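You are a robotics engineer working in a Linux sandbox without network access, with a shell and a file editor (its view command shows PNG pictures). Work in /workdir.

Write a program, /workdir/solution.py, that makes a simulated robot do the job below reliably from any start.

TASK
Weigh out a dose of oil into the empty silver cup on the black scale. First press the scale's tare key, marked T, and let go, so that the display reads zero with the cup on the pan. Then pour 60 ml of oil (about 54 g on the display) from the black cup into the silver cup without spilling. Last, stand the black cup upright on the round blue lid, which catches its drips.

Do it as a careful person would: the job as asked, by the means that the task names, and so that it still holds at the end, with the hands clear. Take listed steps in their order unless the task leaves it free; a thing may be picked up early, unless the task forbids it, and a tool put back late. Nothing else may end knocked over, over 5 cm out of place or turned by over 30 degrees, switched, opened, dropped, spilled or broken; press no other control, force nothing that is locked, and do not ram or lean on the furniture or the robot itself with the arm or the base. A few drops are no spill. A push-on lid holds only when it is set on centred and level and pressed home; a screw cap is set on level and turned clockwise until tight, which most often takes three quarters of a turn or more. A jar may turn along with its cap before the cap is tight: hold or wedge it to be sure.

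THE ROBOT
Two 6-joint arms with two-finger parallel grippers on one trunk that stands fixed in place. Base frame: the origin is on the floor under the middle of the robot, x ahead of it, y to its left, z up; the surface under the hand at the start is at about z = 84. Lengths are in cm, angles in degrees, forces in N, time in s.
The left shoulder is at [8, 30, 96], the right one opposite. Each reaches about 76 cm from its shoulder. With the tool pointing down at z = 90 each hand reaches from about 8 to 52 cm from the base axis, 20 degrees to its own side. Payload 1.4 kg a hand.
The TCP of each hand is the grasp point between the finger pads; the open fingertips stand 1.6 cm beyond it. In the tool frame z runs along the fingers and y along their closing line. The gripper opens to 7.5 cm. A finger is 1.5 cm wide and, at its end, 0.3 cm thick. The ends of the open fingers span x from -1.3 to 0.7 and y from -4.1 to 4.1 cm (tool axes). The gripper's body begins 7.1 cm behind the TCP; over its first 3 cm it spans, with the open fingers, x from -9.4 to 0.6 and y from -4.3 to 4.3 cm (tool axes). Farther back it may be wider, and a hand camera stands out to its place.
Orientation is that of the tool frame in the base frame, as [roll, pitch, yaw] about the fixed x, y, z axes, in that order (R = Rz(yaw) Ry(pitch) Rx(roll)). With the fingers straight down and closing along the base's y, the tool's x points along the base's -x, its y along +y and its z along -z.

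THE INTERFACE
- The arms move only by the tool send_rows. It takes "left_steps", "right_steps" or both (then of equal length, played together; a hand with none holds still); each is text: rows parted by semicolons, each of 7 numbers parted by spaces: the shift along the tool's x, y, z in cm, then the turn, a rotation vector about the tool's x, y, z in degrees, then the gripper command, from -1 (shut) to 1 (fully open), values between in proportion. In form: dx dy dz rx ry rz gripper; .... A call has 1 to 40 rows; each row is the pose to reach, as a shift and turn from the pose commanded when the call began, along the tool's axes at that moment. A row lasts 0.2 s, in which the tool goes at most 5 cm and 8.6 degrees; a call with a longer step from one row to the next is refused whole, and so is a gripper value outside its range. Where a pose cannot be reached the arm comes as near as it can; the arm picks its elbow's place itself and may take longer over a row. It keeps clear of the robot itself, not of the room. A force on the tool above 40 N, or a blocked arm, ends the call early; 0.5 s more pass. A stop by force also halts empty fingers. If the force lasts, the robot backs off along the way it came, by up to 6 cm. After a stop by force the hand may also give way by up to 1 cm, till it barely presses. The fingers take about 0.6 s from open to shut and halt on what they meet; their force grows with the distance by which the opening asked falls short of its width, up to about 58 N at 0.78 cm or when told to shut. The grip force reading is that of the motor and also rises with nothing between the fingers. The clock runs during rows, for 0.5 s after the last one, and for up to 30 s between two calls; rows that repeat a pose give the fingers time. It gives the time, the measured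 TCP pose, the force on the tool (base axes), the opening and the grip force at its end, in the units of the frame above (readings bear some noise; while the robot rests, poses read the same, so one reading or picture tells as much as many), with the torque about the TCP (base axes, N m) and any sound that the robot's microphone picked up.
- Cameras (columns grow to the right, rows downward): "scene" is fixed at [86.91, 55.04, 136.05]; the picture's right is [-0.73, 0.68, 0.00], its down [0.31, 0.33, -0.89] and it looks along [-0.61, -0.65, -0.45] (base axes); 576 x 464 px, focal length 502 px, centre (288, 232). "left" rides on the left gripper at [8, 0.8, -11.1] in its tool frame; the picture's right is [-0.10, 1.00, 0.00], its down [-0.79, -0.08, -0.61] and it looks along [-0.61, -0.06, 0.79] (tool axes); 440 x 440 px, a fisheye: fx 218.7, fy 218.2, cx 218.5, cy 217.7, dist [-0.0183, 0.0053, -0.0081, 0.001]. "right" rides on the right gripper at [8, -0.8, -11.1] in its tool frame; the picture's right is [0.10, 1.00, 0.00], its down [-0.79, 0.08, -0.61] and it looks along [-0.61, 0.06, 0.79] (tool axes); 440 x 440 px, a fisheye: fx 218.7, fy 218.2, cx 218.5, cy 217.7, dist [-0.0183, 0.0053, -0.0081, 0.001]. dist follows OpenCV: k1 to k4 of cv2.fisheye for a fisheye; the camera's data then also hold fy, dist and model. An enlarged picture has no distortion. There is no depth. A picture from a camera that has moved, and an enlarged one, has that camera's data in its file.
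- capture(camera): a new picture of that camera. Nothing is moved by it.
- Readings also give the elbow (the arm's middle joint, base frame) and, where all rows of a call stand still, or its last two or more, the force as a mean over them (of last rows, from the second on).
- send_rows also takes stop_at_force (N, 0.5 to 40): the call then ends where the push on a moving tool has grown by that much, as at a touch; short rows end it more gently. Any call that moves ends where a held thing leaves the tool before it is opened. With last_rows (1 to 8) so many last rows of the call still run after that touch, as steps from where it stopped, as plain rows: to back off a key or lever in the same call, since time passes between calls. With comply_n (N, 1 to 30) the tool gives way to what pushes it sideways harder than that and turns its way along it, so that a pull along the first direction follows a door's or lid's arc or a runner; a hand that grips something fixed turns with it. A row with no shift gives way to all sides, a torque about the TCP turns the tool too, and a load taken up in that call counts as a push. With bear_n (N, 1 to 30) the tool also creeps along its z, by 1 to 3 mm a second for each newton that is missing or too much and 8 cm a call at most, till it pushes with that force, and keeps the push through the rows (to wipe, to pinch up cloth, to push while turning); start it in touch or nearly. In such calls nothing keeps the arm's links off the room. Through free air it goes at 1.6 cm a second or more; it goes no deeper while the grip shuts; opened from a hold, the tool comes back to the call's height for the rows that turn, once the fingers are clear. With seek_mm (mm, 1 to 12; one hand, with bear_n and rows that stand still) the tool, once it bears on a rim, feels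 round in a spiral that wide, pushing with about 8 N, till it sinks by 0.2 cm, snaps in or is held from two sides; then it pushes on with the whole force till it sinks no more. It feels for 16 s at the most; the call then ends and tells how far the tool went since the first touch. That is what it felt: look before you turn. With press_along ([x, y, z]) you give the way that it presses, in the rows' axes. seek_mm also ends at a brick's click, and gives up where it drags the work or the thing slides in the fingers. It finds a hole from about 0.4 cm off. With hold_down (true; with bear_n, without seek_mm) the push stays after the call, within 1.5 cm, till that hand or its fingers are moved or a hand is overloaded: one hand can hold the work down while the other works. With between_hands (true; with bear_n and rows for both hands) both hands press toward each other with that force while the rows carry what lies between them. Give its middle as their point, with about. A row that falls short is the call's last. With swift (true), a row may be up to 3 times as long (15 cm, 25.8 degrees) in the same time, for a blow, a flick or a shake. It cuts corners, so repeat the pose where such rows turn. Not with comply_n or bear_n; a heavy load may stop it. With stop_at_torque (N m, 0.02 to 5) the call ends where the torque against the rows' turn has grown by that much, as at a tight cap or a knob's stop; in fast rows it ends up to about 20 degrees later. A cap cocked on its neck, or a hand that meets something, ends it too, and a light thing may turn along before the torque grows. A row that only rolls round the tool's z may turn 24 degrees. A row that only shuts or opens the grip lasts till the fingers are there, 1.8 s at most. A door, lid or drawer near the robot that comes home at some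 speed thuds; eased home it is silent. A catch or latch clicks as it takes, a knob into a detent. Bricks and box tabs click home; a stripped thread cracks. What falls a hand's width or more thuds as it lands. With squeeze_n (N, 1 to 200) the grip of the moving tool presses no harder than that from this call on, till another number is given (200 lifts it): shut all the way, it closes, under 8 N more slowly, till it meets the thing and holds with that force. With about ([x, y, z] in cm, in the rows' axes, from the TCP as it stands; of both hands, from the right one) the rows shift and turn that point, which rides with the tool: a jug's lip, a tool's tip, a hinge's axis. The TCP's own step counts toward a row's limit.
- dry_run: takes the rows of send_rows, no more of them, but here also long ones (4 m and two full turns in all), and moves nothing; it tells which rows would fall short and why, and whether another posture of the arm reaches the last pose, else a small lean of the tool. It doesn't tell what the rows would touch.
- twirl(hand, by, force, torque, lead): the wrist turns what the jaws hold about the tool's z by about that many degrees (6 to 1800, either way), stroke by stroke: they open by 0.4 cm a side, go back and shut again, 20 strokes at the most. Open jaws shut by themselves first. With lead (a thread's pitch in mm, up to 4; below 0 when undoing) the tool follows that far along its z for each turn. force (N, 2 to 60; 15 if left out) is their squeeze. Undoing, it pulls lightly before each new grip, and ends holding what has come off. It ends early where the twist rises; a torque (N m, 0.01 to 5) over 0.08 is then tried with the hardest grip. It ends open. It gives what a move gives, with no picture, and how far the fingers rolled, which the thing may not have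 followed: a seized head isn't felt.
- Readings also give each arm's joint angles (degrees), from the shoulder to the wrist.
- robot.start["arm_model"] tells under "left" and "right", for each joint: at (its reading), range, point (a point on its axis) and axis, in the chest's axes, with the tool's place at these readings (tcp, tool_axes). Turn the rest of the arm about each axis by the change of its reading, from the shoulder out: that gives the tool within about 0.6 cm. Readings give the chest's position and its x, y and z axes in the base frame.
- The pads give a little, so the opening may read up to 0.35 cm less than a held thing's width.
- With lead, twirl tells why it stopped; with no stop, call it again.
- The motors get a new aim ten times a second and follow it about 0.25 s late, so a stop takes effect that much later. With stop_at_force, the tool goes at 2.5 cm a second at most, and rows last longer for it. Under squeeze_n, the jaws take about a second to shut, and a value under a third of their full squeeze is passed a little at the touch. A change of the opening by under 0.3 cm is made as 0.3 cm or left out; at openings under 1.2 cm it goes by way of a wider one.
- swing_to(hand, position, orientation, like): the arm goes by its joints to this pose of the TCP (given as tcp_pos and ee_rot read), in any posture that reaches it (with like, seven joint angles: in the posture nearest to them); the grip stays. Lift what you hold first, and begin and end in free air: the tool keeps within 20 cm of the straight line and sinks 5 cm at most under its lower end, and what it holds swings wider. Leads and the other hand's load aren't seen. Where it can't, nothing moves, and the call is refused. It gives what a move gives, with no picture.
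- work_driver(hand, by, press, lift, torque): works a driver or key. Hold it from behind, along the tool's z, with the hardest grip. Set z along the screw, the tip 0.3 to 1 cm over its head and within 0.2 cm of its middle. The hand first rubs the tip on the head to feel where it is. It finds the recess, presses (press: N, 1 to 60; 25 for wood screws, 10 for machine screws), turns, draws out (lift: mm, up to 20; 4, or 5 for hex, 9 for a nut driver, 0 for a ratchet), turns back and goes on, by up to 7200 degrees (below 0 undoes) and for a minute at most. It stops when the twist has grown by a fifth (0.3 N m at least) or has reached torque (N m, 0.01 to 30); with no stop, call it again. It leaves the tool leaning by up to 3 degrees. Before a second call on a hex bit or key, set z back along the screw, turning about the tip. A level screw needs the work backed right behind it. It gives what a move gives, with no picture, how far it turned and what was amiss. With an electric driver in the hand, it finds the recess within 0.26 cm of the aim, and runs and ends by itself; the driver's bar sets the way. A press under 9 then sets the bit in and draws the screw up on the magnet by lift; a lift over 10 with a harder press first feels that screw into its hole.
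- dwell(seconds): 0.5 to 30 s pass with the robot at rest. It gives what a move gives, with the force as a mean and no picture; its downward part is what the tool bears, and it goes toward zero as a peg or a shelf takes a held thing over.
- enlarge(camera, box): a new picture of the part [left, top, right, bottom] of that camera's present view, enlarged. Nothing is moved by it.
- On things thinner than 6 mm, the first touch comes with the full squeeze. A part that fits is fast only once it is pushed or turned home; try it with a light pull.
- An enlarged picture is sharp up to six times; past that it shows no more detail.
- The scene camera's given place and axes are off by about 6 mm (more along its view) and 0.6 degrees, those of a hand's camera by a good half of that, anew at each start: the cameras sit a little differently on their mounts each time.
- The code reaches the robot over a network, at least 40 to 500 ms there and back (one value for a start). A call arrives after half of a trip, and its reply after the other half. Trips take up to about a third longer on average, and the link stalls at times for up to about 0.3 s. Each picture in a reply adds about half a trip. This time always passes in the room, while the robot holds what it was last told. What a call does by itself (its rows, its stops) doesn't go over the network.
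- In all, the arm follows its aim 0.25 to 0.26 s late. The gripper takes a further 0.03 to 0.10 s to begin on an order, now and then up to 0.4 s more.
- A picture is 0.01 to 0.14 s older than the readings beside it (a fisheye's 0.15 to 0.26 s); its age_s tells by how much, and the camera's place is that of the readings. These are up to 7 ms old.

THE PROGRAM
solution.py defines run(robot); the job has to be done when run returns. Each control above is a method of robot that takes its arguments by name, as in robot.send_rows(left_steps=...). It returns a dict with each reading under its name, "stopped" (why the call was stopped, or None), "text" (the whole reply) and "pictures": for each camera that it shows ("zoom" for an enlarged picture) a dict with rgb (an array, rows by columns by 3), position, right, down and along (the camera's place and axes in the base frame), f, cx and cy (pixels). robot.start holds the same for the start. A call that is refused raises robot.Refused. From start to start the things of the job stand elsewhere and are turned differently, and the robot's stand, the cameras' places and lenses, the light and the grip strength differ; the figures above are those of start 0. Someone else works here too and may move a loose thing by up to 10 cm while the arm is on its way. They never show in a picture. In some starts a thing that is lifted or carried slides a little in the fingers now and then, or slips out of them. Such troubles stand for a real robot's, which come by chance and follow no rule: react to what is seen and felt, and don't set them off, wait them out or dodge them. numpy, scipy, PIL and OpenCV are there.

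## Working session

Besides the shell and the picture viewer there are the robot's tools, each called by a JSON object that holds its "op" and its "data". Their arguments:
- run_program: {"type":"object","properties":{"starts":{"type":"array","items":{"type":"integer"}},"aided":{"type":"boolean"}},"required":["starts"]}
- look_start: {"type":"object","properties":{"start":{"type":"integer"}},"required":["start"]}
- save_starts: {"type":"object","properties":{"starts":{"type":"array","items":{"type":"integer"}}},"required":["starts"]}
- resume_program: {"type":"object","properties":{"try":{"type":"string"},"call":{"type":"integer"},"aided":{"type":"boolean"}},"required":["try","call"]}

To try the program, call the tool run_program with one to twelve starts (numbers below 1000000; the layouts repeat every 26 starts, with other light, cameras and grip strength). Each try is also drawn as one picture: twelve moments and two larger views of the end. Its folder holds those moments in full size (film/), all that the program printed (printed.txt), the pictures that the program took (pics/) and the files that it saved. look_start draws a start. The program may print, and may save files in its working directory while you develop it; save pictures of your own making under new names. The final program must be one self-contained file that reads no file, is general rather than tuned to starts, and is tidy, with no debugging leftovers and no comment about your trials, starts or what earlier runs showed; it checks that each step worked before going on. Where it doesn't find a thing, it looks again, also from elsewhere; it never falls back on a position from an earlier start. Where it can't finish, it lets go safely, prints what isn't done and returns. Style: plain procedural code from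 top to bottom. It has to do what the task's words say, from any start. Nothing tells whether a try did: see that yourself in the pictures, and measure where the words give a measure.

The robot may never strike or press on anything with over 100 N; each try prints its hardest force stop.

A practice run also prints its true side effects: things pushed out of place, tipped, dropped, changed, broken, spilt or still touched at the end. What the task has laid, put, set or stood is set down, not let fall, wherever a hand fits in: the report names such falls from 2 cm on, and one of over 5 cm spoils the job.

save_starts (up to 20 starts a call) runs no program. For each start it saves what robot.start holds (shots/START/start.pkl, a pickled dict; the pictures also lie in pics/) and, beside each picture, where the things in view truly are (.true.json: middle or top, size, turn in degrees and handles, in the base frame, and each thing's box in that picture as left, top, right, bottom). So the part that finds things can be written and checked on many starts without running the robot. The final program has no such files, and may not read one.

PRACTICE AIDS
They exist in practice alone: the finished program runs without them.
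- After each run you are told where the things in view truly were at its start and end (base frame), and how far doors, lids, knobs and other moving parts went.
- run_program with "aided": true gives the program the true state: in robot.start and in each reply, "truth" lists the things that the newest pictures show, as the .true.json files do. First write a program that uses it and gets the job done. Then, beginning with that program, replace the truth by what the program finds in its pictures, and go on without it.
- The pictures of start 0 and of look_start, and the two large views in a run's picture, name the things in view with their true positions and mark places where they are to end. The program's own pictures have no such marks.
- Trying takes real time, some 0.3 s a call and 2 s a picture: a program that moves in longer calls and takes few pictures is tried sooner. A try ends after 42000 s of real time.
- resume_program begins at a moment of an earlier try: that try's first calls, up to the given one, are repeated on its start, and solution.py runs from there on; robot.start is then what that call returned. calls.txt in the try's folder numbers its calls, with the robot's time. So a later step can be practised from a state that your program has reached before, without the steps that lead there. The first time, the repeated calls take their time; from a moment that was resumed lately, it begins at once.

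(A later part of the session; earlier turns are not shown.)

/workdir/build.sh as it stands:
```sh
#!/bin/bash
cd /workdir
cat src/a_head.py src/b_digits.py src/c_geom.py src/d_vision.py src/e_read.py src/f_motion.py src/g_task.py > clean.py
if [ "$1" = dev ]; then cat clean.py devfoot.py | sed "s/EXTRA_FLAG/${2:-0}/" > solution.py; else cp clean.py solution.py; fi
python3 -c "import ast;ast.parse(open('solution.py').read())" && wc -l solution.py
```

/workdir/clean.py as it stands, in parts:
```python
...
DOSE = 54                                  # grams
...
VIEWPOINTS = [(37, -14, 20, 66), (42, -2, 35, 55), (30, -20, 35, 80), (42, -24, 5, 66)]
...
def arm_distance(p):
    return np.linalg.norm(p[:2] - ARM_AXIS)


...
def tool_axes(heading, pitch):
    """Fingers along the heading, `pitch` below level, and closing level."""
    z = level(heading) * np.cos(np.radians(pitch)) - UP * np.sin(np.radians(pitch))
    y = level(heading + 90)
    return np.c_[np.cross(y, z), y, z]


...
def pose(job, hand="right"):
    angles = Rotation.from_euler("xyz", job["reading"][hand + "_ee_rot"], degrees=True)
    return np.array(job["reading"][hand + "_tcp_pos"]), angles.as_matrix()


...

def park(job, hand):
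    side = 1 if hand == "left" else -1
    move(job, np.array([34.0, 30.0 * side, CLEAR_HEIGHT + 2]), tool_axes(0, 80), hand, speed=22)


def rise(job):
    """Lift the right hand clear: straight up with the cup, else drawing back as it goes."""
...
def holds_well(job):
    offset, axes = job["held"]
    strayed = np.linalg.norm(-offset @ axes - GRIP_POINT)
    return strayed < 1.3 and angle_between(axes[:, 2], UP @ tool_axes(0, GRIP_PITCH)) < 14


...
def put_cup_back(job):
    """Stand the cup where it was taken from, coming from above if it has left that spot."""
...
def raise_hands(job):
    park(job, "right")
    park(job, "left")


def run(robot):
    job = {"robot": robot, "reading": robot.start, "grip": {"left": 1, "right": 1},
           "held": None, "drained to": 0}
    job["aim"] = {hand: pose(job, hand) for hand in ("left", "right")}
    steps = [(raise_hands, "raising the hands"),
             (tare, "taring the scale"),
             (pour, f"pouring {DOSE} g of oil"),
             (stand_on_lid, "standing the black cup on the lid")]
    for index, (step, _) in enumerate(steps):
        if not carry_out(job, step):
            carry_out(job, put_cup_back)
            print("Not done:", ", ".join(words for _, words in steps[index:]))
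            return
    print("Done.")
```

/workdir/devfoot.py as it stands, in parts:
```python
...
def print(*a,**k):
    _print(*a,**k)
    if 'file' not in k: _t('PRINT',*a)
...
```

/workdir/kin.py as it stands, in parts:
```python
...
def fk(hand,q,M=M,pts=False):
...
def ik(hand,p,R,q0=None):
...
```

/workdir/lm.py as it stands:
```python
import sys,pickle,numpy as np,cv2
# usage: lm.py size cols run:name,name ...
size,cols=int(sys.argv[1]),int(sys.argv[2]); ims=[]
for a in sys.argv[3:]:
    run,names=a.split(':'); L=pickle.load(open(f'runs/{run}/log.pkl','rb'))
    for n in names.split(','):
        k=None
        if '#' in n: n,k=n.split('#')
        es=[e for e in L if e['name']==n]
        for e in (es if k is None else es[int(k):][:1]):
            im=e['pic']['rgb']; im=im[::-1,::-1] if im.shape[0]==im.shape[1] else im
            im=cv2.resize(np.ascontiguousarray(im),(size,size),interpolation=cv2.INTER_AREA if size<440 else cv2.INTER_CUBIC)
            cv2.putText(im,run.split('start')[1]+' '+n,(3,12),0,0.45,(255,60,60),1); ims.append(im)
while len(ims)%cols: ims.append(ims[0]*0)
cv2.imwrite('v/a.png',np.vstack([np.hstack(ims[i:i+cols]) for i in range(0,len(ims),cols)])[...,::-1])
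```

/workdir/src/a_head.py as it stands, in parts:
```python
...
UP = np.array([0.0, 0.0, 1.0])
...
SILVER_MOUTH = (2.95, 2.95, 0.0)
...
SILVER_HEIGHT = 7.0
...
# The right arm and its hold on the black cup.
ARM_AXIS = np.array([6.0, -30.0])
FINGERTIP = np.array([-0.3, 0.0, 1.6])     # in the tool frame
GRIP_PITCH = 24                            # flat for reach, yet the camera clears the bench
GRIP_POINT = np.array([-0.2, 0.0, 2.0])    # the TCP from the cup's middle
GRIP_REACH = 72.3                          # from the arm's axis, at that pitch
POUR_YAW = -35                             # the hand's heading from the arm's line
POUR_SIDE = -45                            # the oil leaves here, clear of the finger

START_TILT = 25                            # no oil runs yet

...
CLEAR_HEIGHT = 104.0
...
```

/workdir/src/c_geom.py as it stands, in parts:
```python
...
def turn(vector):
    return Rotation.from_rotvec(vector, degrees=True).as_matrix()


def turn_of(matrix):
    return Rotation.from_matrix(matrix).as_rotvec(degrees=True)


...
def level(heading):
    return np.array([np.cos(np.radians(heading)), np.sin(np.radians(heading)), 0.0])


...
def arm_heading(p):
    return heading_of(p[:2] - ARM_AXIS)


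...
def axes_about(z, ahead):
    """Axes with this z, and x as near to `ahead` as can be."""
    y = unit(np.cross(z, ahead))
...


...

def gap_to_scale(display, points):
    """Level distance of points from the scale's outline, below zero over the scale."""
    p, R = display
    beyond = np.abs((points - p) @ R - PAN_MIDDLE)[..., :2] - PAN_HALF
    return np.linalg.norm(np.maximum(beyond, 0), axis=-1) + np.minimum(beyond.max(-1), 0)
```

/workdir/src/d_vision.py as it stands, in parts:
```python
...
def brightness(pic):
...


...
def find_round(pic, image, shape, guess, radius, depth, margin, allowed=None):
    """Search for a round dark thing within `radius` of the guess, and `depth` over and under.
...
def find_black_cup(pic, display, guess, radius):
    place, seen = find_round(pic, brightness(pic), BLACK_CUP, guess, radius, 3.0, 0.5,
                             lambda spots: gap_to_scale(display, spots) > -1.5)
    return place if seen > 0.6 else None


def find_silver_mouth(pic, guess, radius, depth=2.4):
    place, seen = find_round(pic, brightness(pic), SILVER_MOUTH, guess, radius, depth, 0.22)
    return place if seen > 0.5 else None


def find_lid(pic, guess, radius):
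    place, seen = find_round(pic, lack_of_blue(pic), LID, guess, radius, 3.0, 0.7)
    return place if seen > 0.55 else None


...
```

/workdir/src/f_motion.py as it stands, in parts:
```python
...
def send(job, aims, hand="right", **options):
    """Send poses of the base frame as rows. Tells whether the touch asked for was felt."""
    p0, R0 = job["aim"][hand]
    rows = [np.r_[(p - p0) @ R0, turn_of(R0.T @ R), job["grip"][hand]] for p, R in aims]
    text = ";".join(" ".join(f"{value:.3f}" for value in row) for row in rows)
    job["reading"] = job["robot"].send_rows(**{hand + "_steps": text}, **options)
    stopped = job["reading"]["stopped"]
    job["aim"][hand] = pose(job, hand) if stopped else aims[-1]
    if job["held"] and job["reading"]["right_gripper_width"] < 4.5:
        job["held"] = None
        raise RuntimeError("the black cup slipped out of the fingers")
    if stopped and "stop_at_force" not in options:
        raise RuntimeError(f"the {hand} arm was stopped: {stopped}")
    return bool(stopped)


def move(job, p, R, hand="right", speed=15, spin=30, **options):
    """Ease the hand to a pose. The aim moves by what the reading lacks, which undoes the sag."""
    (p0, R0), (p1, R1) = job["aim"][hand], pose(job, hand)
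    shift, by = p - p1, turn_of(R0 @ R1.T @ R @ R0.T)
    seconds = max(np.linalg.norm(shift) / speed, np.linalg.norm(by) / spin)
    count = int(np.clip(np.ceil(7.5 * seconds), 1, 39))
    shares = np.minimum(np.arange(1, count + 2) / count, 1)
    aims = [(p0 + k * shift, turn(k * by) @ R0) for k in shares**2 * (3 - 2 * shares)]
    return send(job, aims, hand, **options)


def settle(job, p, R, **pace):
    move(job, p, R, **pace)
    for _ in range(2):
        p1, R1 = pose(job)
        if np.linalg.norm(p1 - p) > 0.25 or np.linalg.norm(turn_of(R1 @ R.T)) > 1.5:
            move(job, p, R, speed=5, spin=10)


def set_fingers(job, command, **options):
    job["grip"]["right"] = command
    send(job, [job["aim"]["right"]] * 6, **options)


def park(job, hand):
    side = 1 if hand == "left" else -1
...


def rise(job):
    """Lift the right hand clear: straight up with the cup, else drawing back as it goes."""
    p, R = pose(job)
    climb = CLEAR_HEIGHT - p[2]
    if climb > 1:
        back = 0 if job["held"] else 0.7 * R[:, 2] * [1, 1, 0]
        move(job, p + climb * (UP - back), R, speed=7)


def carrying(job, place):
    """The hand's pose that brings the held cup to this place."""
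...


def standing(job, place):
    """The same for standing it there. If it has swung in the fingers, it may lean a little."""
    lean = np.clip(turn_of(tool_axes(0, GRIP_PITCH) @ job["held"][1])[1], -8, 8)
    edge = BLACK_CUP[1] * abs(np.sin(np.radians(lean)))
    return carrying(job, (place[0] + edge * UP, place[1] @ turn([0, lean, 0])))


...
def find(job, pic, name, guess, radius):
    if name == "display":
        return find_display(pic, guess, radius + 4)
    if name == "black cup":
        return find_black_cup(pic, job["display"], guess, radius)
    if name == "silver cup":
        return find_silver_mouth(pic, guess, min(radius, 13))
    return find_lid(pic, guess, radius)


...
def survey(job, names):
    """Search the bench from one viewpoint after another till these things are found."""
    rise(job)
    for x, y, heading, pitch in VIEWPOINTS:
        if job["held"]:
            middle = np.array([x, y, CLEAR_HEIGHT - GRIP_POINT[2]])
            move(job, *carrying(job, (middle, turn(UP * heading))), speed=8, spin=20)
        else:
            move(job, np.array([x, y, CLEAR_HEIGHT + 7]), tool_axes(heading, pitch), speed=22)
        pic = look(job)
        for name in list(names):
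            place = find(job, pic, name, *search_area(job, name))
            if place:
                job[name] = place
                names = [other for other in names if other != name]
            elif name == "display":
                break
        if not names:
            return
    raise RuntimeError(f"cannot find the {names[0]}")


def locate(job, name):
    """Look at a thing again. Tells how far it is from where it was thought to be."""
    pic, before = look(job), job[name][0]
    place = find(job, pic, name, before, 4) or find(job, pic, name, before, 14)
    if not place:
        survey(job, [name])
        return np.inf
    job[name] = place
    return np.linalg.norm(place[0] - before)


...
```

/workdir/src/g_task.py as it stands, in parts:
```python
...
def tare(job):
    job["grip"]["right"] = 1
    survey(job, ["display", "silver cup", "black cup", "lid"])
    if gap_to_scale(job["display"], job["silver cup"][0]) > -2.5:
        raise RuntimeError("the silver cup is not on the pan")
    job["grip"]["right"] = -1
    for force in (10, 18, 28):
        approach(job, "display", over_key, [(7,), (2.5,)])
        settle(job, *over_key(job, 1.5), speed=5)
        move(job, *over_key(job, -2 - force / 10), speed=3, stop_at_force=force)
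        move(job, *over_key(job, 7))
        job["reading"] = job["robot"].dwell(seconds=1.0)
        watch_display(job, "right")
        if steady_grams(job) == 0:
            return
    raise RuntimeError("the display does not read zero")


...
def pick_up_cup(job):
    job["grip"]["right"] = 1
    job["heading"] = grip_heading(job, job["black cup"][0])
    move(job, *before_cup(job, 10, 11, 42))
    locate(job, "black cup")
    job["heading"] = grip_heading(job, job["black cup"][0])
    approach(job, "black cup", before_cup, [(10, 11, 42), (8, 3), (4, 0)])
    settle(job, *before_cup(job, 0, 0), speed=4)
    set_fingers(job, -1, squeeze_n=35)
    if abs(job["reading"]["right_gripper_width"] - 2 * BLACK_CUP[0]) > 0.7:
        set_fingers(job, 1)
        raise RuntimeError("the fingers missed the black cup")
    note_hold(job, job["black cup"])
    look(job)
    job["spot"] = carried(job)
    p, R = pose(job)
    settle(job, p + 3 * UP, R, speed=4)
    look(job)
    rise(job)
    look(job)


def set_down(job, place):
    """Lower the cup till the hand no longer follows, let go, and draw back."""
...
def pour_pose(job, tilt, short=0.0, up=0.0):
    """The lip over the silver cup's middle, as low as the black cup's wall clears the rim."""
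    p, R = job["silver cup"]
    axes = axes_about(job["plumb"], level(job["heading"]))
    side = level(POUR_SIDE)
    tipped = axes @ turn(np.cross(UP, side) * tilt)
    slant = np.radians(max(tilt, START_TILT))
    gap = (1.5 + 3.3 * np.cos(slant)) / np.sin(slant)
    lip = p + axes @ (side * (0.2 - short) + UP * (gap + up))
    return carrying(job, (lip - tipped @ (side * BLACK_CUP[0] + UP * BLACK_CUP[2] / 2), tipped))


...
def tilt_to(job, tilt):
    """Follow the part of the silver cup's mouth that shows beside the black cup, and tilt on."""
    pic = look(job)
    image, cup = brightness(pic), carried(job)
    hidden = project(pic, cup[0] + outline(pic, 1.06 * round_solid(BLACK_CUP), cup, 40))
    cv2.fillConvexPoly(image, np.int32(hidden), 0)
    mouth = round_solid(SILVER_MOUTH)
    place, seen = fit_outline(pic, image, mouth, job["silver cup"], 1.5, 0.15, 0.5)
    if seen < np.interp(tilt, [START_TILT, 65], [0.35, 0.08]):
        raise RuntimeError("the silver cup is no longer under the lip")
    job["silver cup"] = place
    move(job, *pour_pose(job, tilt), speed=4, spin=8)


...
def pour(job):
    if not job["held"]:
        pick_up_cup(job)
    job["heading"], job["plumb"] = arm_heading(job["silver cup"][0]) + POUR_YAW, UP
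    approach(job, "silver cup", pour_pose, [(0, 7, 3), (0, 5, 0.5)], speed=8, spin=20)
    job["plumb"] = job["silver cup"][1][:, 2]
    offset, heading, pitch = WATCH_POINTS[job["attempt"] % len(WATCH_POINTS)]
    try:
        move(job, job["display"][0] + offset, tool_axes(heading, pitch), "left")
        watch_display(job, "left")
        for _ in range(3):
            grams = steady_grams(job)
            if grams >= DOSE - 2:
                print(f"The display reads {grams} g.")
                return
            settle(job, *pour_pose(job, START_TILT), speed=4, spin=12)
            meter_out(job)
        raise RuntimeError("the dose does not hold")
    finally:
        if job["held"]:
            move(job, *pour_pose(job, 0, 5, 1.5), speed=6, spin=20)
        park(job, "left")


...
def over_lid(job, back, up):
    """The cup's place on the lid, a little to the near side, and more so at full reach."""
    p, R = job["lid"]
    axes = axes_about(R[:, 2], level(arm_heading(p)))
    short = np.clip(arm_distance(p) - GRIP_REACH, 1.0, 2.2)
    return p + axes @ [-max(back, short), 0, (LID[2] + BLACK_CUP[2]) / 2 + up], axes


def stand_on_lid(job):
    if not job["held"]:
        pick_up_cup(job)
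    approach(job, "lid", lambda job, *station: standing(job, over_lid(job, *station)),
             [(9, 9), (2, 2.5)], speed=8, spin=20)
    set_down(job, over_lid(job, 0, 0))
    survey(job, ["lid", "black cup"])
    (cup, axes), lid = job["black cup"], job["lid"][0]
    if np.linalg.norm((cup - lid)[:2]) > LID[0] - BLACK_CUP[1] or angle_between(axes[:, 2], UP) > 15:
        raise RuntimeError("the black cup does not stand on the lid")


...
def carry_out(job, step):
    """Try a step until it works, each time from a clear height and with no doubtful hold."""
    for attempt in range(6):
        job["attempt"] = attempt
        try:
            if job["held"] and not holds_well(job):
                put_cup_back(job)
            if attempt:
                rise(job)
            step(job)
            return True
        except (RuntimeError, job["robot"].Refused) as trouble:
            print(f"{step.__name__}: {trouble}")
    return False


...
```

```bash
cd /workdir; cat > t12.py <<'E'
import pickle,glob,re
exec(open('clean.py').read())
import kin
# wrist-pitch joint in the tool frame
p,R,P,A=kin.fk('right',[0,26,93,60,90,0],pts=True); print('wrist in tool',np.round((P[3]-p)@R,2), np.round(P,1))
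for q3 in (2,10,15,20,25,30,35,40,45,50): _,_,P,_=kin.fk('right',[0,26,q3,0,90,0],pts=True); print(q3,round(np.linalg.norm(P[3]-P[1]),2),end='; ')
print()
def stretch(p,R):
    w=p+R@np.array([-4.5,0,-24.0]); return np.hypot(arm_distance(w)-2,w[2]-96)
for d in ['011_start21','014_start23','013_start6','013_start14','012_start40']:
    for e in pickle.load(open(f'runs/{d}/log.pkl','rb')):
        if e['held'] is not None and 'locate' in e['who']:
            p,R=pose({'reading':e['read']})
            if arm_distance(p)>64: print(d,e['name'],np.round(p,1),'dist %.1f pitch %.1f'%(arm_distance(p),-np.degrees(np.arcsin(R[2,2]))),'stretch %.1f'%stretch(p,R),e['read']['right_joint angles'])
for z in (90,93,96,100,104,111):
    row=[]
    for pitch in (16,20,24,28):
        D=np.arange(60,80,0.05); s=[stretch(np.array([6+x,-30,z]),tool_axes(0,pitch)) for x in D]; row.append(round(np.interp(50.6,s,D),1))
    print(z,row)
E
python3 t12.py; grep -h -B1 -A1 "stretched" runs/011_start21/trace.txt runs/013*/trace.txt | cut -c1-140 | head
```

```text
wrist in tool [-4.410e+00  1.000e-02 -2.403e+01] [[  6.  -30.   91.9]
 [  8.  -30.   96. ]
 [ 19.6 -30.  119.7]
 [ 43.9 -30.  113.1]
 [ 48.  -30.  105.8]
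 [ 44.1 -30.  102.2]]
2 51.36; 10 51.6; 15 51.62; 20 51.55; 25 51.38; 30 51.11; 35 50.74; 40 50.28; 45 49.72; 50 49.07; 
011_start21 111 [ 60.4   9.9 103.1] dist 67.5 pitch 22.7 stretch 49.6 [36.5, 49.3, 0.0, 47.1, 16.2, 90.7, -0.6]
011_start21 112 [63.9 14.1 96.2] dist 72.8 pitch 20.3 stretch 51.4 [37.0, 69.9, 0.0, 25.6, 14.9, 88.8, 1.2]
014_start23 118 [58.9  8.3 97.9] dist 65.3 pitch 27.9 stretch 47.4 [35.7, 45.8, 0.0, 61.3, 10.9, 89.4, 0.2]
014_start23 119 [64.4 12.4 92.8] dist 72.1 pitch 25.7 stretch 51.7 [36.0, 76.3, 0.0, 16.3, 23.1, 89.7, -0.4]
014_start23 120 [62.4 11.  96.8] dist 69.7 pitch 29.2 stretch 51.7 [35.7, 69.1, 0.0, 18.6, 31.5, 88.6, 0.3]
014_start23 121 [63.  11.4 97. ] dist 70.5 pitch 27.1 stretch 51.7 [35.6, 70.2, 0.0, 17.6, 29.3, 88.6, 0.3]
013_start6 85 [63.8  8.2 94.3] dist 69.3 pitch 22.9 stretch 48.4 [33.7, 55.9, 0.0, 54.8, 2.1, 90.8, -0.8]
013_start14 84 [63.2  7.  93.1] dist 68.2 pitch 26.0 stretch 48.0 [32.8, 54.6, 0.0, 57.6, 3.7, 89.7, 0.2]
012_start40 87 [64.7  7.8 92.7] dist 69.8 pitch 29.8 stretch 50.8 [32.5, 65.5, 0.0, 34.7, 19.5, 89.0, -0.3]
90 [np.float64(74.2), np.float64(73.2), np.float64(72.1), np.float64(70.8)]
93 [np.float64(73.8), np.float64(72.7), np.float64(71.5), np.float64(70.2)]
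96 [np.float64(73.2), np.float64(72.1), np.float64(70.8), np.float64(69.3)]
100 [np.float64(72.2), np.float64(70.9), np.float64(69.4), np.float64(67.9)]
104 [np.float64(70.8), np.float64(69.3), np.float64(67.7), np.float64(66.0)]
111 [np.float64(67.3), np.float64(65.5), np.float64(63.6), np.float64(61.6)]
```

```bash
cd /workdir; python3 - <<'E'
exec(open('clean.py').read())
import kin
for x,y,h,pt in VIEWPOINTS+[(46,-18,15,0),(40,-22,25,0),(48,-6,30,0)]:
    for z in (104,111):
        q,e,m=kin.ik('right',np.array([x,y,z]),tool_axes(h,24),[20,20,100,0,90,0]); print((x,y,h),z,np.round(q),'err %.2f margin %.0f'%(e,m.min()))
E
python3 lm.py 330 3 014_start23:119,122,123
```

```text
(37, -14, 20) 104 [ 32. -28. 135.   7. 101.   5.] err 0.00 margin 40
(37, -14, 20) 111 [ 32. -26. 118.  23. 101.   5.] err 0.00 margin 57
(42, -2, 35) 104 [ 39.  -3. 117.  -0.  94.   2.] err 0.00 margin 58
(42, -2, 35) 111 [ 39.  -4. 102.  16.  94.   2.] err 0.00 margin 72
(30, -20, 35) 104 [ 10. -50. 142.  24.  67. -11.] err 0.00 margin 33
(30, -20, 35) 111 [ 10. -44. 124.  36.  67. -11.] err 0.00 margin 44
(42, -24, 5) 104 [ 12. -24. 133.   5.  96.   3.] err 0.00 margin 42
(42, -24, 5) 111 [ 12. -23. 117.  21.  96.   3.] err 0.00 margin 58
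(46, -18, 15) 104 [ 18. -12. 125.   1.  92.   1.] err 0.00 margin 50
(46, -18, 15) 111 [ 18. -12. 109.  17.  92.   1.] err 0.00 margin 66
(40, -22, 25) 104 [  6. -27. 134.   8.  73.  -8.] err 0.00 margin 41
(40, -22, 25) 111 [  6. -26. 118.  23.  73.  -8.] err 0.00 margin 57
(48, -6, 30) 104 [ 30.   3. 111.  -0.  90.  -0.] err 0.00 margin 64
(48, -6, 30) 111 [30.  2. 96. 16. 90. -0.] err 0.00 margin 72
```

View /workdir/v/a.png

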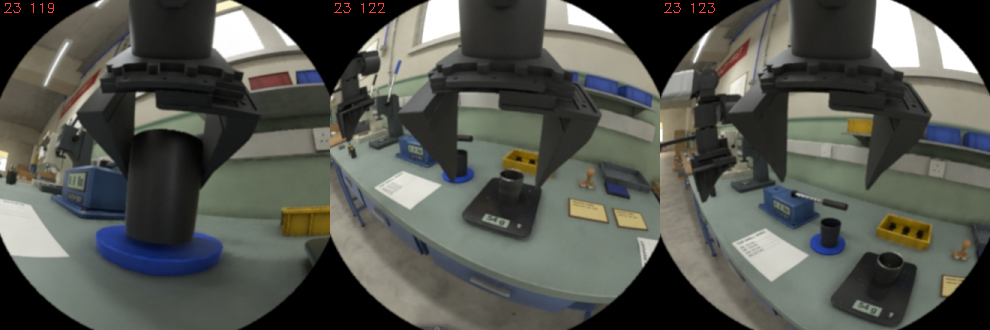

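```bash
cd /workdir; python3 - <<'E'
def sub(f,a,b):
    s=open(f).read(); assert s.count(a)==1,(f,a,s.count(a)); open(f,'w').write(s.replace(a,b))
f='src/a_head.py'
sub(f,'''ARM_AXIS = np.array([6.0, -30.0])
FINGERTIP = np.array([-0.3, 0.0, 1.6])     # in the tool frame
''','''ARM_AXIS = np.array([6.0, -30.0])
SHOULDER = (2.0, 96.0)                     # out from that axis, and height
ARM_LENGTH = 50.5                          # shoulder to wrist, with the elbow still bent
WRIST = np.array([-4.4, 0.0, -24.0])       # in the tool frame
FINGERTIP = np.array([-0.3, 0.0, 1.6])     # in the tool frame
''')
sub(f,'''GRIP_REACH = 72.3                          # from the arm's axis, at that pitch
''','')
sub(f,'''POUR_SIDE = -45                            # the oil leaves here, clear of the finger

START_TILT''','''POUR_SIDE = -45                            # the oil leaves here, clear of the finger
START_TILT''')
f='src/c_geom.py'
sub(f,'''def gap_to_scale(''','''def within_reach(p, R):
    """This position of the right hand, drawn back as far as the arm would be overstretched."""
    wrist = p + R @ WRIST
    farthest = SHOULDER[0] + np.sqrt(max(ARM_LENGTH**2 - (wrist[2] - SHOULDER[1])**2, 0))
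    return p - level(arm_heading(wrist)) * max(arm_distance(wrist) - farthest, 0)


def gap_to_scale(''')
f='src/d_vision.py'
sub(f,'''def find_silver_mouth(pic, guess, radius, depth=2.4):
    place, seen = find_round(pic, brightness(pic), SILVER_MOUTH, guess, radius, depth, 0.22)
    return place if seen > 0.5 else None
''','''def find_silver_mouth(pic, display, guess, radius):
    def over_pan(spots):
        height = (spots - display[0]) @ UP
        return (gap_to_scale(display, spots) < -1) & (np.abs(height - SILVER_HEIGHT) < 4)

    place, seen = find_round(pic, brightness(pic), SILVER_MOUTH, guess, radius, 2.4, 0.22, over_pan)
    return place if seen > 0.65 and over_pan(place[0]) else None
''')
sub(f,'return place if seen > 0.55 else None','return place if seen > 0.6 else None')
f='src/f_motion.py'
sub(f,'''    job["aim"][hand] = pose(job, hand) if stopped else aims[-1]
''','''    cut_short = stopped or "out of reach" in job["reading"]["text"]
    job["aim"][hand] = pose(job, hand) if cut_short else aims[-1]
''')
sub(f,'''    """Send poses of the base frame as rows. Tells whether the touch asked for was felt."""''','''    """Send poses of the base frame as rows."""''')
sub(f,'''was stopped: {stopped}")
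    return bool(stopped)
''','''was stopped: {stopped}")
''')
sub(f,'''    """Ease the hand to a pose. The aim moves by what the reading lacks, which undoes the sag."""
    (p0, R0), (p1, R1) = job["aim"][hand], pose(job, hand)
''','''    """Ease the hand to a pose and tell by how many cm and degrees it misses.

    The aim moves by what the reading lacks, which undoes the arm's sag.
    """
    p = within_reach(p, R) if hand == "right" else p
    (p0, R0), (p1, R1) = job["aim"][hand], pose(job, hand)
''')
sub(f,'''    return send(job, aims, hand, **options)


def settle(job, p, R, **pace):
    move(job, p, R, **pace)
    for _ in range(2):
        p1, R1 = pose(job)
        if np.linalg.norm(p1 - p) > 0.25 or np.linalg.norm(turn_of(R1 @ R.T)) > 1.5:
            move(job, p, R, speed=5, spin=10)
''','''    send(job, aims, hand, **options)
    p1, R1 = pose(job, hand)
    return np.linalg.norm(p1 - p), np.linalg.norm(turn_of(R1 @ R.T))


def settle(job, p, R, **pace):
    miss = move(job, p, R, **pace)
    for _ in range(2):
        if miss[0] > 0.25 or miss[1] > 1.5:
            miss = move(job, p, R, speed=5, spin=10)
    check_arrival(miss)


def check_arrival(miss):
    if miss[0] > 2.5 or miss[1] > 7:
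        raise RuntimeError("the right hand does not get to where it is sent")
''')
sub(f,'''    """Lift the right hand clear: straight up with the cup, else drawing back as it goes."""
    p, R = pose(job)
    climb = CLEAR_HEIGHT - p[2]
    if climb > 1:
        back = 0 if job["held"] else 0.7 * R[:, 2] * [1, 1, 0]
        move(job, p + climb * (UP - back), R, speed=7)
''','''    p, R = pose(job)
    if p[2] < CLEAR_HEIGHT - 1:
        move(job, np.array([*p[:2], CLEAR_HEIGHT]), R, speed=7)
''')
sub(f,'''    """The same for standing it there. If it has swung in the fingers, it may lean a little."""
    lean = np.clip(turn_of(tool_axes(0, GRIP_PITCH) @ job["held"][1])[1], -8, 8)
''','''    """The same for standing it there, with a little lean if it has swung or the place is far."""
    swing = turn_of(tool_axes(0, GRIP_PITCH) @ job["held"][1])[1]
    lean = np.clip(swing - np.interp(arm_distance(place[0]), [69, 72], [0, 4.5]), -10, 8)
''')
sub(f,'''find_silver_mouth(pic, guess, min(radius, 13))''','''find_silver_mouth(pic, job["display"], guess, radius)''')
sub(f,'''    for x, y, heading, pitch in VIEWPOINTS:
        if job["held"]:
            middle = np.array([x, y, CLEAR_HEIGHT - GRIP_POINT[2]])
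            move(job, *carrying(job, (middle, turn(UP * heading))), speed=8, spin=20)
        else:
            move(job, np.array([x, y, CLEAR_HEIGHT + 7]), tool_axes(heading, pitch), speed=22)
''','''    for x, y, heading, pitch in VIEWPOINTS:
        p = np.array([x, y, CLEAR_HEIGHT + 7])
        if job["held"]:
            move(job, *carrying(job, (p, turn(UP * heading))), speed=8, spin=20)
        else:
            move(job, p, tool_axes(heading, pitch), speed=22)
''')
sub(f,'''        survey(job, [name])
''','''        survey(job, ["display", name] if name == "silver cup" else [name])
''')
f='src/g_task.py'
sub(f,'''    if gap_to_scale(job["display"], job["silver cup"][0]) > -2.5:
        raise RuntimeError("the silver cup is not on the pan")
''','')
sub(f,'''    axes = axes_about(job["plumb"], level(job["heading"]))
    side =''','''    axes = axes_about(job["plumb"], level(arm_heading(p) + POUR_YAW))
    side =''')
sub(f,'''    p, R = job["silver cup"]
    axes = axes_about(job["plumb"]''','''    p = job["silver cup"][0]
    axes = axes_about(job["plumb"]''')
sub(f,'''    move(job, *pour_pose(job, tilt), speed=4, spin=8)
''','''    check_arrival(move(job, *pour_pose(job, tilt), speed=4, spin=8))
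''')
sub(f,'''    job["heading"], job["plumb"] = arm_heading(job["silver cup"][0]) + POUR_YAW, UP
''','''    job["plumb"] = UP
''')
sub(f,'''    """The cup's place on the lid, a little to the near side, and more so at full reach."""
''','''    """The cup's place on the lid, or this far short of its middle and above it."""
''')
sub(f,'''    short = np.clip(arm_distance(p) - GRIP_REACH, 1.0, 2.2)
    return p + axes @ [-max(back, short), 0,''','''    return p + axes @ [-back, 0,''')
sub(f,'[(9, 9), (2, 2.5)]','[(9, 9), (2.5, 3.5)]')
sub(f,'set_down(job, over_lid(job, 0, 0))','set_down(job, over_lid(job, 1, 0))')
sub(f,'''    for attempt in range(6):
        job["attempt"] = attempt
        try:
''','''    for attempt in range(10):
        job["attempt"] = attempt
        try:
            if attempt:
                park(job, "left")
''')
E
sed -i 's/^def _after_move(r,job,p,R,hand=.right.,\*\*k):/&\n    p=within_reach(p,R) if hand=="right" else p/' devfoot.py
./build.sh dev 2; sed -n '/^def pour(/,/^# ---.*the lid/p' src/g_task.py; sed -n '/^def carry_out/,/^def raise/p' src/g_task.py
```

```text
907 solution.py
def pour(job):
    if not job["held"]:
        pick_up_cup(job)
    job["plumb"] = UP
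    approach(job, "silver cup", pour_pose, [(0, 7, 3), (0, 5, 0.5)], speed=8, spin=20)
    job["plumb"] = job["silver cup"][1][:, 2]
    offset, heading, pitch = WATCH_POINTS[job["attempt"] % len(WATCH_POINTS)]
    try:
        move(job, job["display"][0] + offset, tool_axes(heading, pitch), "left")
        watch_display(job, "left")
        for _ in range(3):
            grams = steady_grams(job)
            if grams >= DOSE - 2:
                print(f"The display reads {grams} g.")
                return
            settle(job, *pour_pose(job, START_TILT), speed=4, spin=12)
            meter_out(job)
        raise RuntimeError("the dose does not hold")
    finally:
        if job["held"]:
            move(job, *pour_pose(job, 0, 5, 1.5), speed=6, spin=20)
        park(job, "left")


# ---------------------------------------------------------------- the lid
def carry_out(job, step):
    """Try a step until it works, each time from a clear height and with no doubtful hold."""
    for attempt in range(10):
        job["attempt"] = attempt
        try:
            if attempt:
                park(job, "left")
            if job["held"] and not holds_well(job):
                put_cup_back(job)
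            if attempt:
                rise(job)
            step(job)
            return True
        except (RuntimeError, job["robot"].Refused) as trouble:
            print(f"{step.__name__}: {trouble}")
    return False


def raise_hands(job):
```

```bash
cd /workdir; python3 - <<'E'
def sub(f,a,b):
    s=open(f).read(); assert s.count(a)==1,(f,a,s.count(a)); open(f,'w').write(s.replace(a,b))
f='src/g_task.py'
sub(f,'''            if attempt:
                park(job, "left")
            if job["held"] and not holds_well(job):
                put_cup_back(job)
            if attempt:
                rise(job)
''','''            park_left(job)
            if job["held"] and not holds_well(job):
                put_cup_back(job)
            rise(job)
''')
sub(f,'''def raise_hands(job):
    park(job, "right")
    park(job, "left")


''','')
sub(f,'''    steps = [(raise_hands, "raising the hands"),
             (tare,''','''    steps = [(tare,''')
sub(f,'''        park(job, "left")


# ---''','''

# ---''')
sub(f,'''            if grams >= DOSE - 2:
                print(f"The display reads {grams} g.")
                return
''','''            if grams >= DOSE - 2:
                job["poured"] = grams
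                return
''')
sub(f,'''    print("Done.")''','''    verdict = "Done" if job["poured"] <= DOSE + 5 else "Not done, too much oil"
    print(f"{verdict}: the display read {job['poured']} g.")''')
f='src/f_motion.py'
sub(f,'''def park(job, hand):
    side = 1 if hand == "left" else -1
    move(job, np.array([34.0, 30.0 * side, CLEAR_HEIGHT + 2]), tool_axes(0, 80), hand, speed=22)
''','''def park_left(job):
    move(job, np.array([34.0, 30.0, CLEAR_HEIGHT + 2]), tool_axes(0, 80), "left", speed=22)
''')
E
./build.sh dev 2; python3 -m pyflakes clean.py 2>&1 | head
```

```text
898 solution.py
python3.13: No module named pyflakes
```

{"op": "run_program", "data": {"starts": [16,23,7,47], "aided": true}}

```text
start 16: the program ran to its end; ended at 338 s after 286 calls; force stops 0; side effects: none; picture: runs/015_start16/film.png
truly, at the start (base frame, cm): kitchen scale tare button middle [44.4, -17.5, 85.9], slid to -0.0 (shut 0.0, open 0.2); drip cup middle [38.2, 2.7, 88.0], turned -136.0 degrees; oil cup middle [54.8, -12.0, 89.3], turned 0.0 degrees; grease tub lid middle [60.0, 9.0, 84.6], turned 0.0 degrees; drill chart middle [44.0, 20.0, 84.0], its own corners [[37.2, 9.1, 84.0], [51.9, 9.9, 84.0], [50.8, 30.9, 84.0], [36.1, 30.1, 84.0]], 100% lying open; route card pasted on hardboard middle [60.0, -36.0, 84.2], turned -86.0 degrees; counting scale middle [53.0, -12.0, 84.9], turned -90.0 degrees; inspection bench middle drawer middle [50.0, 30.0, 68.2], slid to 0.0 (shut 0.0, open 38.0); inspection bench right drawer middle [50.0, -17.0, 68.2], slid to 0.0 (shut 0.0, open 38.0); clutch tester lever middle [66.0, 18.6, 95.4], turned to -0.0 degrees (shut 0.0, open 70.0); route card pasted on hardboard middle [60.0, -52.0, 84.2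], turned -86.0 degrees; test report middle [44.5, -63.0, 84.0], its own corners [[36.7, -73.2, 84.0], [51.5, -73.8, 84.0], [52.3, -52.8, 84.0], [37.5, -52.2, 84.0]], 100% lying open; rubber stamp middle [75.0, -36.0, 87.9], turned -90.0 degrees; flange nut middle [78.2, -18.0, 85.2], turned -79.0 degrees; ink pad middle [77.0, -50.0, 84.7], turned -90.0 degrees; flange nut middle [78.2, -12.0, 85.2], turned -87.0 degrees
truly, at the end (base frame, cm): kitchen scale tare button middle [44.4, -17.5, 85.9], slid to -0.0 (shut 0.0, open 0.2); drip cup middle [59.9, 9.2, 89.2], turned -146.0 degrees; oil cup middle [54.8, -12.0, 89.3], turned 0.0 degrees; grease tub lid middle [60.0, 9.0, 84.6], turned 0.0 degrees; drill chart middle [44.0, 20.0, 84.0], its own corners [[37.2, 9.1, 84.0], [51.9, 9.9, 84.0], [50.8, 30.9, 84.0], [36.1, 30.1, 84.0]], 100% lying open; counting scale middle [53.0, -12.0, 84.9], turned -90.0 degrees; clutch tester lever middle [66.0, 18.6, 95.4], turned to -0.0 degrees (shut 0.0, open 70.0); inspection bench middle drawer middle [50.0, 30.0, 68.2], slid to 0.0 (shut 0.0, open 38.0); route card pasted on hardboard middle [60.0, -36.0, 84.2], turned -86.0 degrees
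truly, parts that move: kitchen scale tare button slides from 0 (shut) to 2 (open) mm: -0 at the start, -0 to 1 on the way, -0 at the end; inspection bench middle drawer slides from 0 (shut) to 380 (open) mm: 0 at the start, 0 to 0 on the way, 0 at the end; inspection bench right drawer slides from 0 (shut) to 380 (open) mm: 0 at the start, 0 to 0 on the way, 0 at the end; clutch tester lever turns from 0 (shut) to 70 (open) degrees: -0 at the start, -0 to -0 on the way, -0 at the end
FAULT shift display 277
FAULT shift black cup 147
FAULT shift silver cup 129
FAULT bad hold at 34
pour: the black cup has slid too far in the fingers
FAULT shift lid 148
Done: the display read 55 g.

start 23: the program ran to its end; ended at 495 s after 393 calls; force stops 0; side effects: none; picture: runs/015_start23/film.png
truly, at the start (base frame, cm): kitchen scale tare button middle [49.4, -12.5, 85.9], slid to -0.0 (shut 0.0, open 0.2); drip cup middle [44.8, 7.2, 88.0], turned 155.0 degrees; oil cup middle [59.8, -7.0, 89.3], turned 0.0 degrees; grease tub lid middle [65.0, 14.0, 84.6], turned 0.0 degrees; drill chart middle [49.0, 25.0, 84.0], its own corners [[42.2, 14.1, 84.0], [56.9, 14.9, 84.0], [55.8, 35.9, 84.0], [41.1, 35.1, 84.0]], 100% lying open; route card pasted on hardboard middle [65.0, -31.0, 84.2], turned -86.0 degrees; inspection bench middle drawer middle [55.0, 35.0, 68.2], slid to 0.0 (shut 0.0, open 38.0); counting scale middle [58.0, -7.0, 84.9], turned -90.0 degrees; test report middle [49.5, -58.0, 84.0], its own corners [[41.7, -68.2, 84.0], [56.5, -68.8, 84.0], [57.3, -47.8, 84.0], [42.5, -47.2, 84.0]], 100% lying open; route card pasted on hardboard middle [65.0, -47.0, 84.2], turned -86.0 degrees; inspection bench right drawer middle [55.0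, -12.0, 68.2], slid to 0.0 (shut 0.0, open 38.0); clutch tester lever middle [71.0, 23.6, 95.4], turned to -0.0 degrees (shut 0.0, open 70.0); rubber stamp middle [80.0, -31.0, 87.9], turned -90.0 degrees
truly, at the end (base frame, cm): kitchen scale tare button middle [49.4, -12.5, 85.9], slid to -0.0 (shut 0.0, open 0.2); drip cup middle [64.0, 13.1, 89.2], turned 164.0 degrees; oil cup middle [59.8, -7.0, 89.3], turned 0.0 degrees; grease tub lid middle [65.0, 14.0, 84.6], turned 0.0 degrees; drill chart middle [49.0, 25.0, 84.0], its own corners [[42.2, 14.1, 84.0], [56.9, 14.9, 84.0], [55.8, 35.9, 84.0], [41.1, 35.1, 84.0]], 100% lying open; counting scale middle [58.0, -7.0, 84.9], turned -90.0 degrees; clutch tester lever middle [71.0, 23.6, 95.4], turned to -0.0 degrees (shut 0.0, open 70.0); inspection bench middle drawer middle [55.0, 35.0, 68.2], slid to 0.0 (shut 0.0, open 38.0); route card pasted on hardboard middle [65.0, -31.0, 84.2], turned -86.0 degrees
truly, parts that move: kitchen scale tare button slides from 0 (shut) to 2 (open) mm: -0 at the start, -0 to -0 on the way, -0 at the end; inspection bench middle drawer slides from 0 (shut) to 380 (open) mm: 0 at the start, 0 to 0 on the way, 0 at the end; inspection bench right drawer slides from 0 (shut) to 380 (open) mm: 0 at the start, 0 to 0 on the way, 0 at the end; clutch tester lever turns from 0 (shut) to 70 (open) degrees: -0 at the start, -0 to -0 on the way, -0 at the end
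FAULT shift display 242
FAULT shift black cup 127
FAULT shift silver cup 192
pour: the black cup has slid too far in the fingers
FAULT bad hold at 34
pour: the black cup has slid too far in the fingers
pour: the black cup slipped out of the fingers
pour: the black cup slipped out of the fingers
FAULT shift lid 306
Done: the display read 57 g.

start 7: the program ran to its end; ended at 302 s after 276 calls; force stops 0; side effects: none; picture: runs/015_start7/film.png
truly, at the start (base frame, cm): kitchen scale tare button middle [49.4, -12.5, 85.9], slid to -0.0 (shut 0.0, open 0.2); drip cup middle [41.8, 4.3, 88.0], turned -107.0 degrees; oil cup middle [59.8, -7.0, 89.3], turned 0.0 degrees; grease tub lid middle [65.0, 14.0, 84.6], turned 0.0 degrees; drill chart middle [49.0, 25.0, 84.0], its own corners [[42.2, 14.1, 84.0], [56.9, 14.9, 84.0], [55.8, 35.9, 84.0], [41.1, 35.1, 84.0]], 100% lying open; route card pasted on hardboard middle [65.0, -31.0, 84.2], turned -86.0 degrees; inspection bench middle drawer middle [55.0, 35.0, 68.2], slid to 0.0 (shut 0.0, open 38.0); counting scale middle [58.0, -7.0, 84.9], turned -90.0 degrees; test report middle [49.5, -58.0, 84.0], its own corners [[41.7, -68.2, 84.0], [56.5, -68.8, 84.0], [57.3, -47.8, 84.0], [42.5, -47.2, 84.0]], 100% lying open; route card pasted on hardboard middle [65.0, -47.0, 84.2], turned -86.0 degrees; inspection bench right drawer middle [55.0, -12.0, 68.2], slid to 0.0 (shut 0.0, open 38.0); clutch tester lever middle [71.0, 23.6, 95.4], turned to -0.0 degrees (shut 0.0, open 70.0); rubber stamp middle [80.0, -31.0, 87.9], turned -90.0 degrees
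truly, at the end (base frame, cm): kitchen scale tare button middle [49.4, -12.5, 85.9], slid to -0.0 (shut 0.0, open 0.2); drip cup middle [65.1, 14.3, 89.2], turned -105.0 degrees; oil cup middle [59.8, -7.0, 89.3], turned 0.0 degrees; grease tub lid middle [65.0, 14.0, 84.6], turned 0.0 degrees; drill chart middle [49.0, 25.0, 84.0], its own corners [[42.2, 14.1, 84.0], [56.9, 14.9, 84.0], [55.8, 35.9, 84.0], [41.1, 35.1, 84.0]], 100% lying open; counting scale middle [58.0, -7.0, 84.9], turned -90.0 degrees; clutch tester lever middle [71.0, 23.6, 95.4], turned to -0.0 degrees (shut 0.0, open 70.0); route card pasted on hardboard middle [65.0, -31.0, 84.2], turned -86.0 degrees; inspection bench middle drawer middle [55.0, 35.0, 68.2], slid to 0.0 (shut 0.0, open 38.0)
truly, parts that move: kitchen scale tare button slides from 0 (shut) to 2 (open) mm: -0 at the start, -0 to -0 on the way, -0 at the end; inspection bench middle drawer slides from 0 (shut) to 380 (open) mm: 0 at the start, 0 to 0 on the way, 0 at the end; inspection bench right drawer slides from 0 (shut) to 380 (open) mm: 0 at the start, 0 to 0 on the way, 0 at the end; clutch tester lever turns from 0 (shut) to 70 (open) degrees: -0 at the start, -0 to -0 on the way, -0 at the end
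FAULT shift display 297
FAULT shift black cup 138
FAULT shift silver cup 165
FAULT bad hold at 37
pour: the black cup has slid too far in the fingers
FAULT shift lid 128
Done: the display read 55 g.

start 47: the program ran to its end; ended at 365 s after 296 calls; force stops 0; side effects: none; picture: runs/015_start47/film.png
truly, at the start (base frame, cm): kitchen scale tare button middle [49.4, -12.5, 85.9], slid to -0.0 (shut 0.0, open 0.2); drip cup middle [45.1, 8.6, 88.0], turned -168.0 degrees; oil cup middle [59.8, -7.0, 89.3], turned 0.0 degrees; grease tub lid middle [65.0, 14.0, 84.6], turned 0.0 degrees; drill chart middle [49.0, 25.0, 84.0], its own corners [[42.2, 14.1, 84.0], [56.9, 14.9, 84.0], [55.8, 35.9, 84.0], [41.1, 35.1, 84.0]], 100% lying open; route card pasted on hardboard middle [65.0, -31.0, 84.2], turned -86.0 degrees; inspection bench middle drawer middle [55.0, 35.0, 68.2], slid to 0.0 (shut 0.0, open 38.0); test report middle [49.5, -58.0, 84.0], its own corners [[41.7, -68.2, 84.0], [56.5, -68.8, 84.0], [57.3, -47.8, 84.0], [42.5, -47.2, 84.0]], 100% lying open; counting scale middle [58.0, -7.0, 84.9], turned -90.0 degrees; route card pasted on hardboard middle [65.0, -47.0, 84.2], turned -86.0 degrees; inspection bench right drawer middle [55.0, -12.0, 68.2], slid to 0.0 (shut 0.0, open 38.0); clutch tester lever middle [71.0, 23.6, 95.4], turned to -0.0 degrees (shut 0.0, open 70.0); rubber stamp middle [80.0, -31.0, 87.9], turned -90.0 degrees; ink pad middle [82.0, -45.0, 84.7], turned -90.0 degrees
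truly, at the end (base frame, cm): kitchen scale tare button middle [49.4, -12.5, 85.9], slid to -0.0 (shut 0.0, open 0.2); drip cup middle [64.9, 14.2, 89.2], turned -170.0 degrees; oil cup middle [59.8, -7.0, 89.3], turned 0.0 degrees; grease tub lid middle [65.0, 14.0, 84.6], turned 0.0 degrees; drill chart middle [49.0, 25.0, 84.0], its own corners [[42.2, 14.1, 84.0], [56.9, 14.9, 84.0], [55.8, 35.9, 84.0], [41.1, 35.1, 84.0]], 100% lying open; counting scale middle [58.0, -7.0, 84.9], turned -90.0 degrees; clutch tester lever middle [71.0, 23.6, 95.4], turned to -0.0 degrees (shut 0.0, open 70.0); inspection bench middle drawer middle [55.0, 35.0, 68.2], slid to 0.0 (shut 0.0, open 38.0); route card pasted on hardboard middle [65.0, -31.0, 84.2], turned -86.0 degrees; inspection bench right drawer middle [55.0, -12.0, 68.2], slid to 0.0 (shut 0.0, open 38.0)
truly, parts that move: kitchen scale tare button slides from 0 (shut) to 2 (open) mm: -0 at the start, -0 to -0 on the way, -0 at the end; inspection bench middle drawer slides from 0 (shut) to 380 (open) mm: 0 at the start, 0 to 0 on the way, 0 at the end; inspection bench right drawer slides from 0 (shut) to 380 (open) mm: 0 at the start, 0 to 0 on the way, 0 at the end; clutch tester lever turns from 0 (shut) to 70 (open) degrees: -0 at the start, -0 to -0 on the way, -0 at the end
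FAULT shift display 196
FAULT shift black cup 99
pour: the black cup slipped out of the fingers
FAULT shift silver cup 136
FAULT bad hold at 39
pour: the black cup has slid too far in the fingers
FAULT shift lid 282
Done: the display read 55 g.
```

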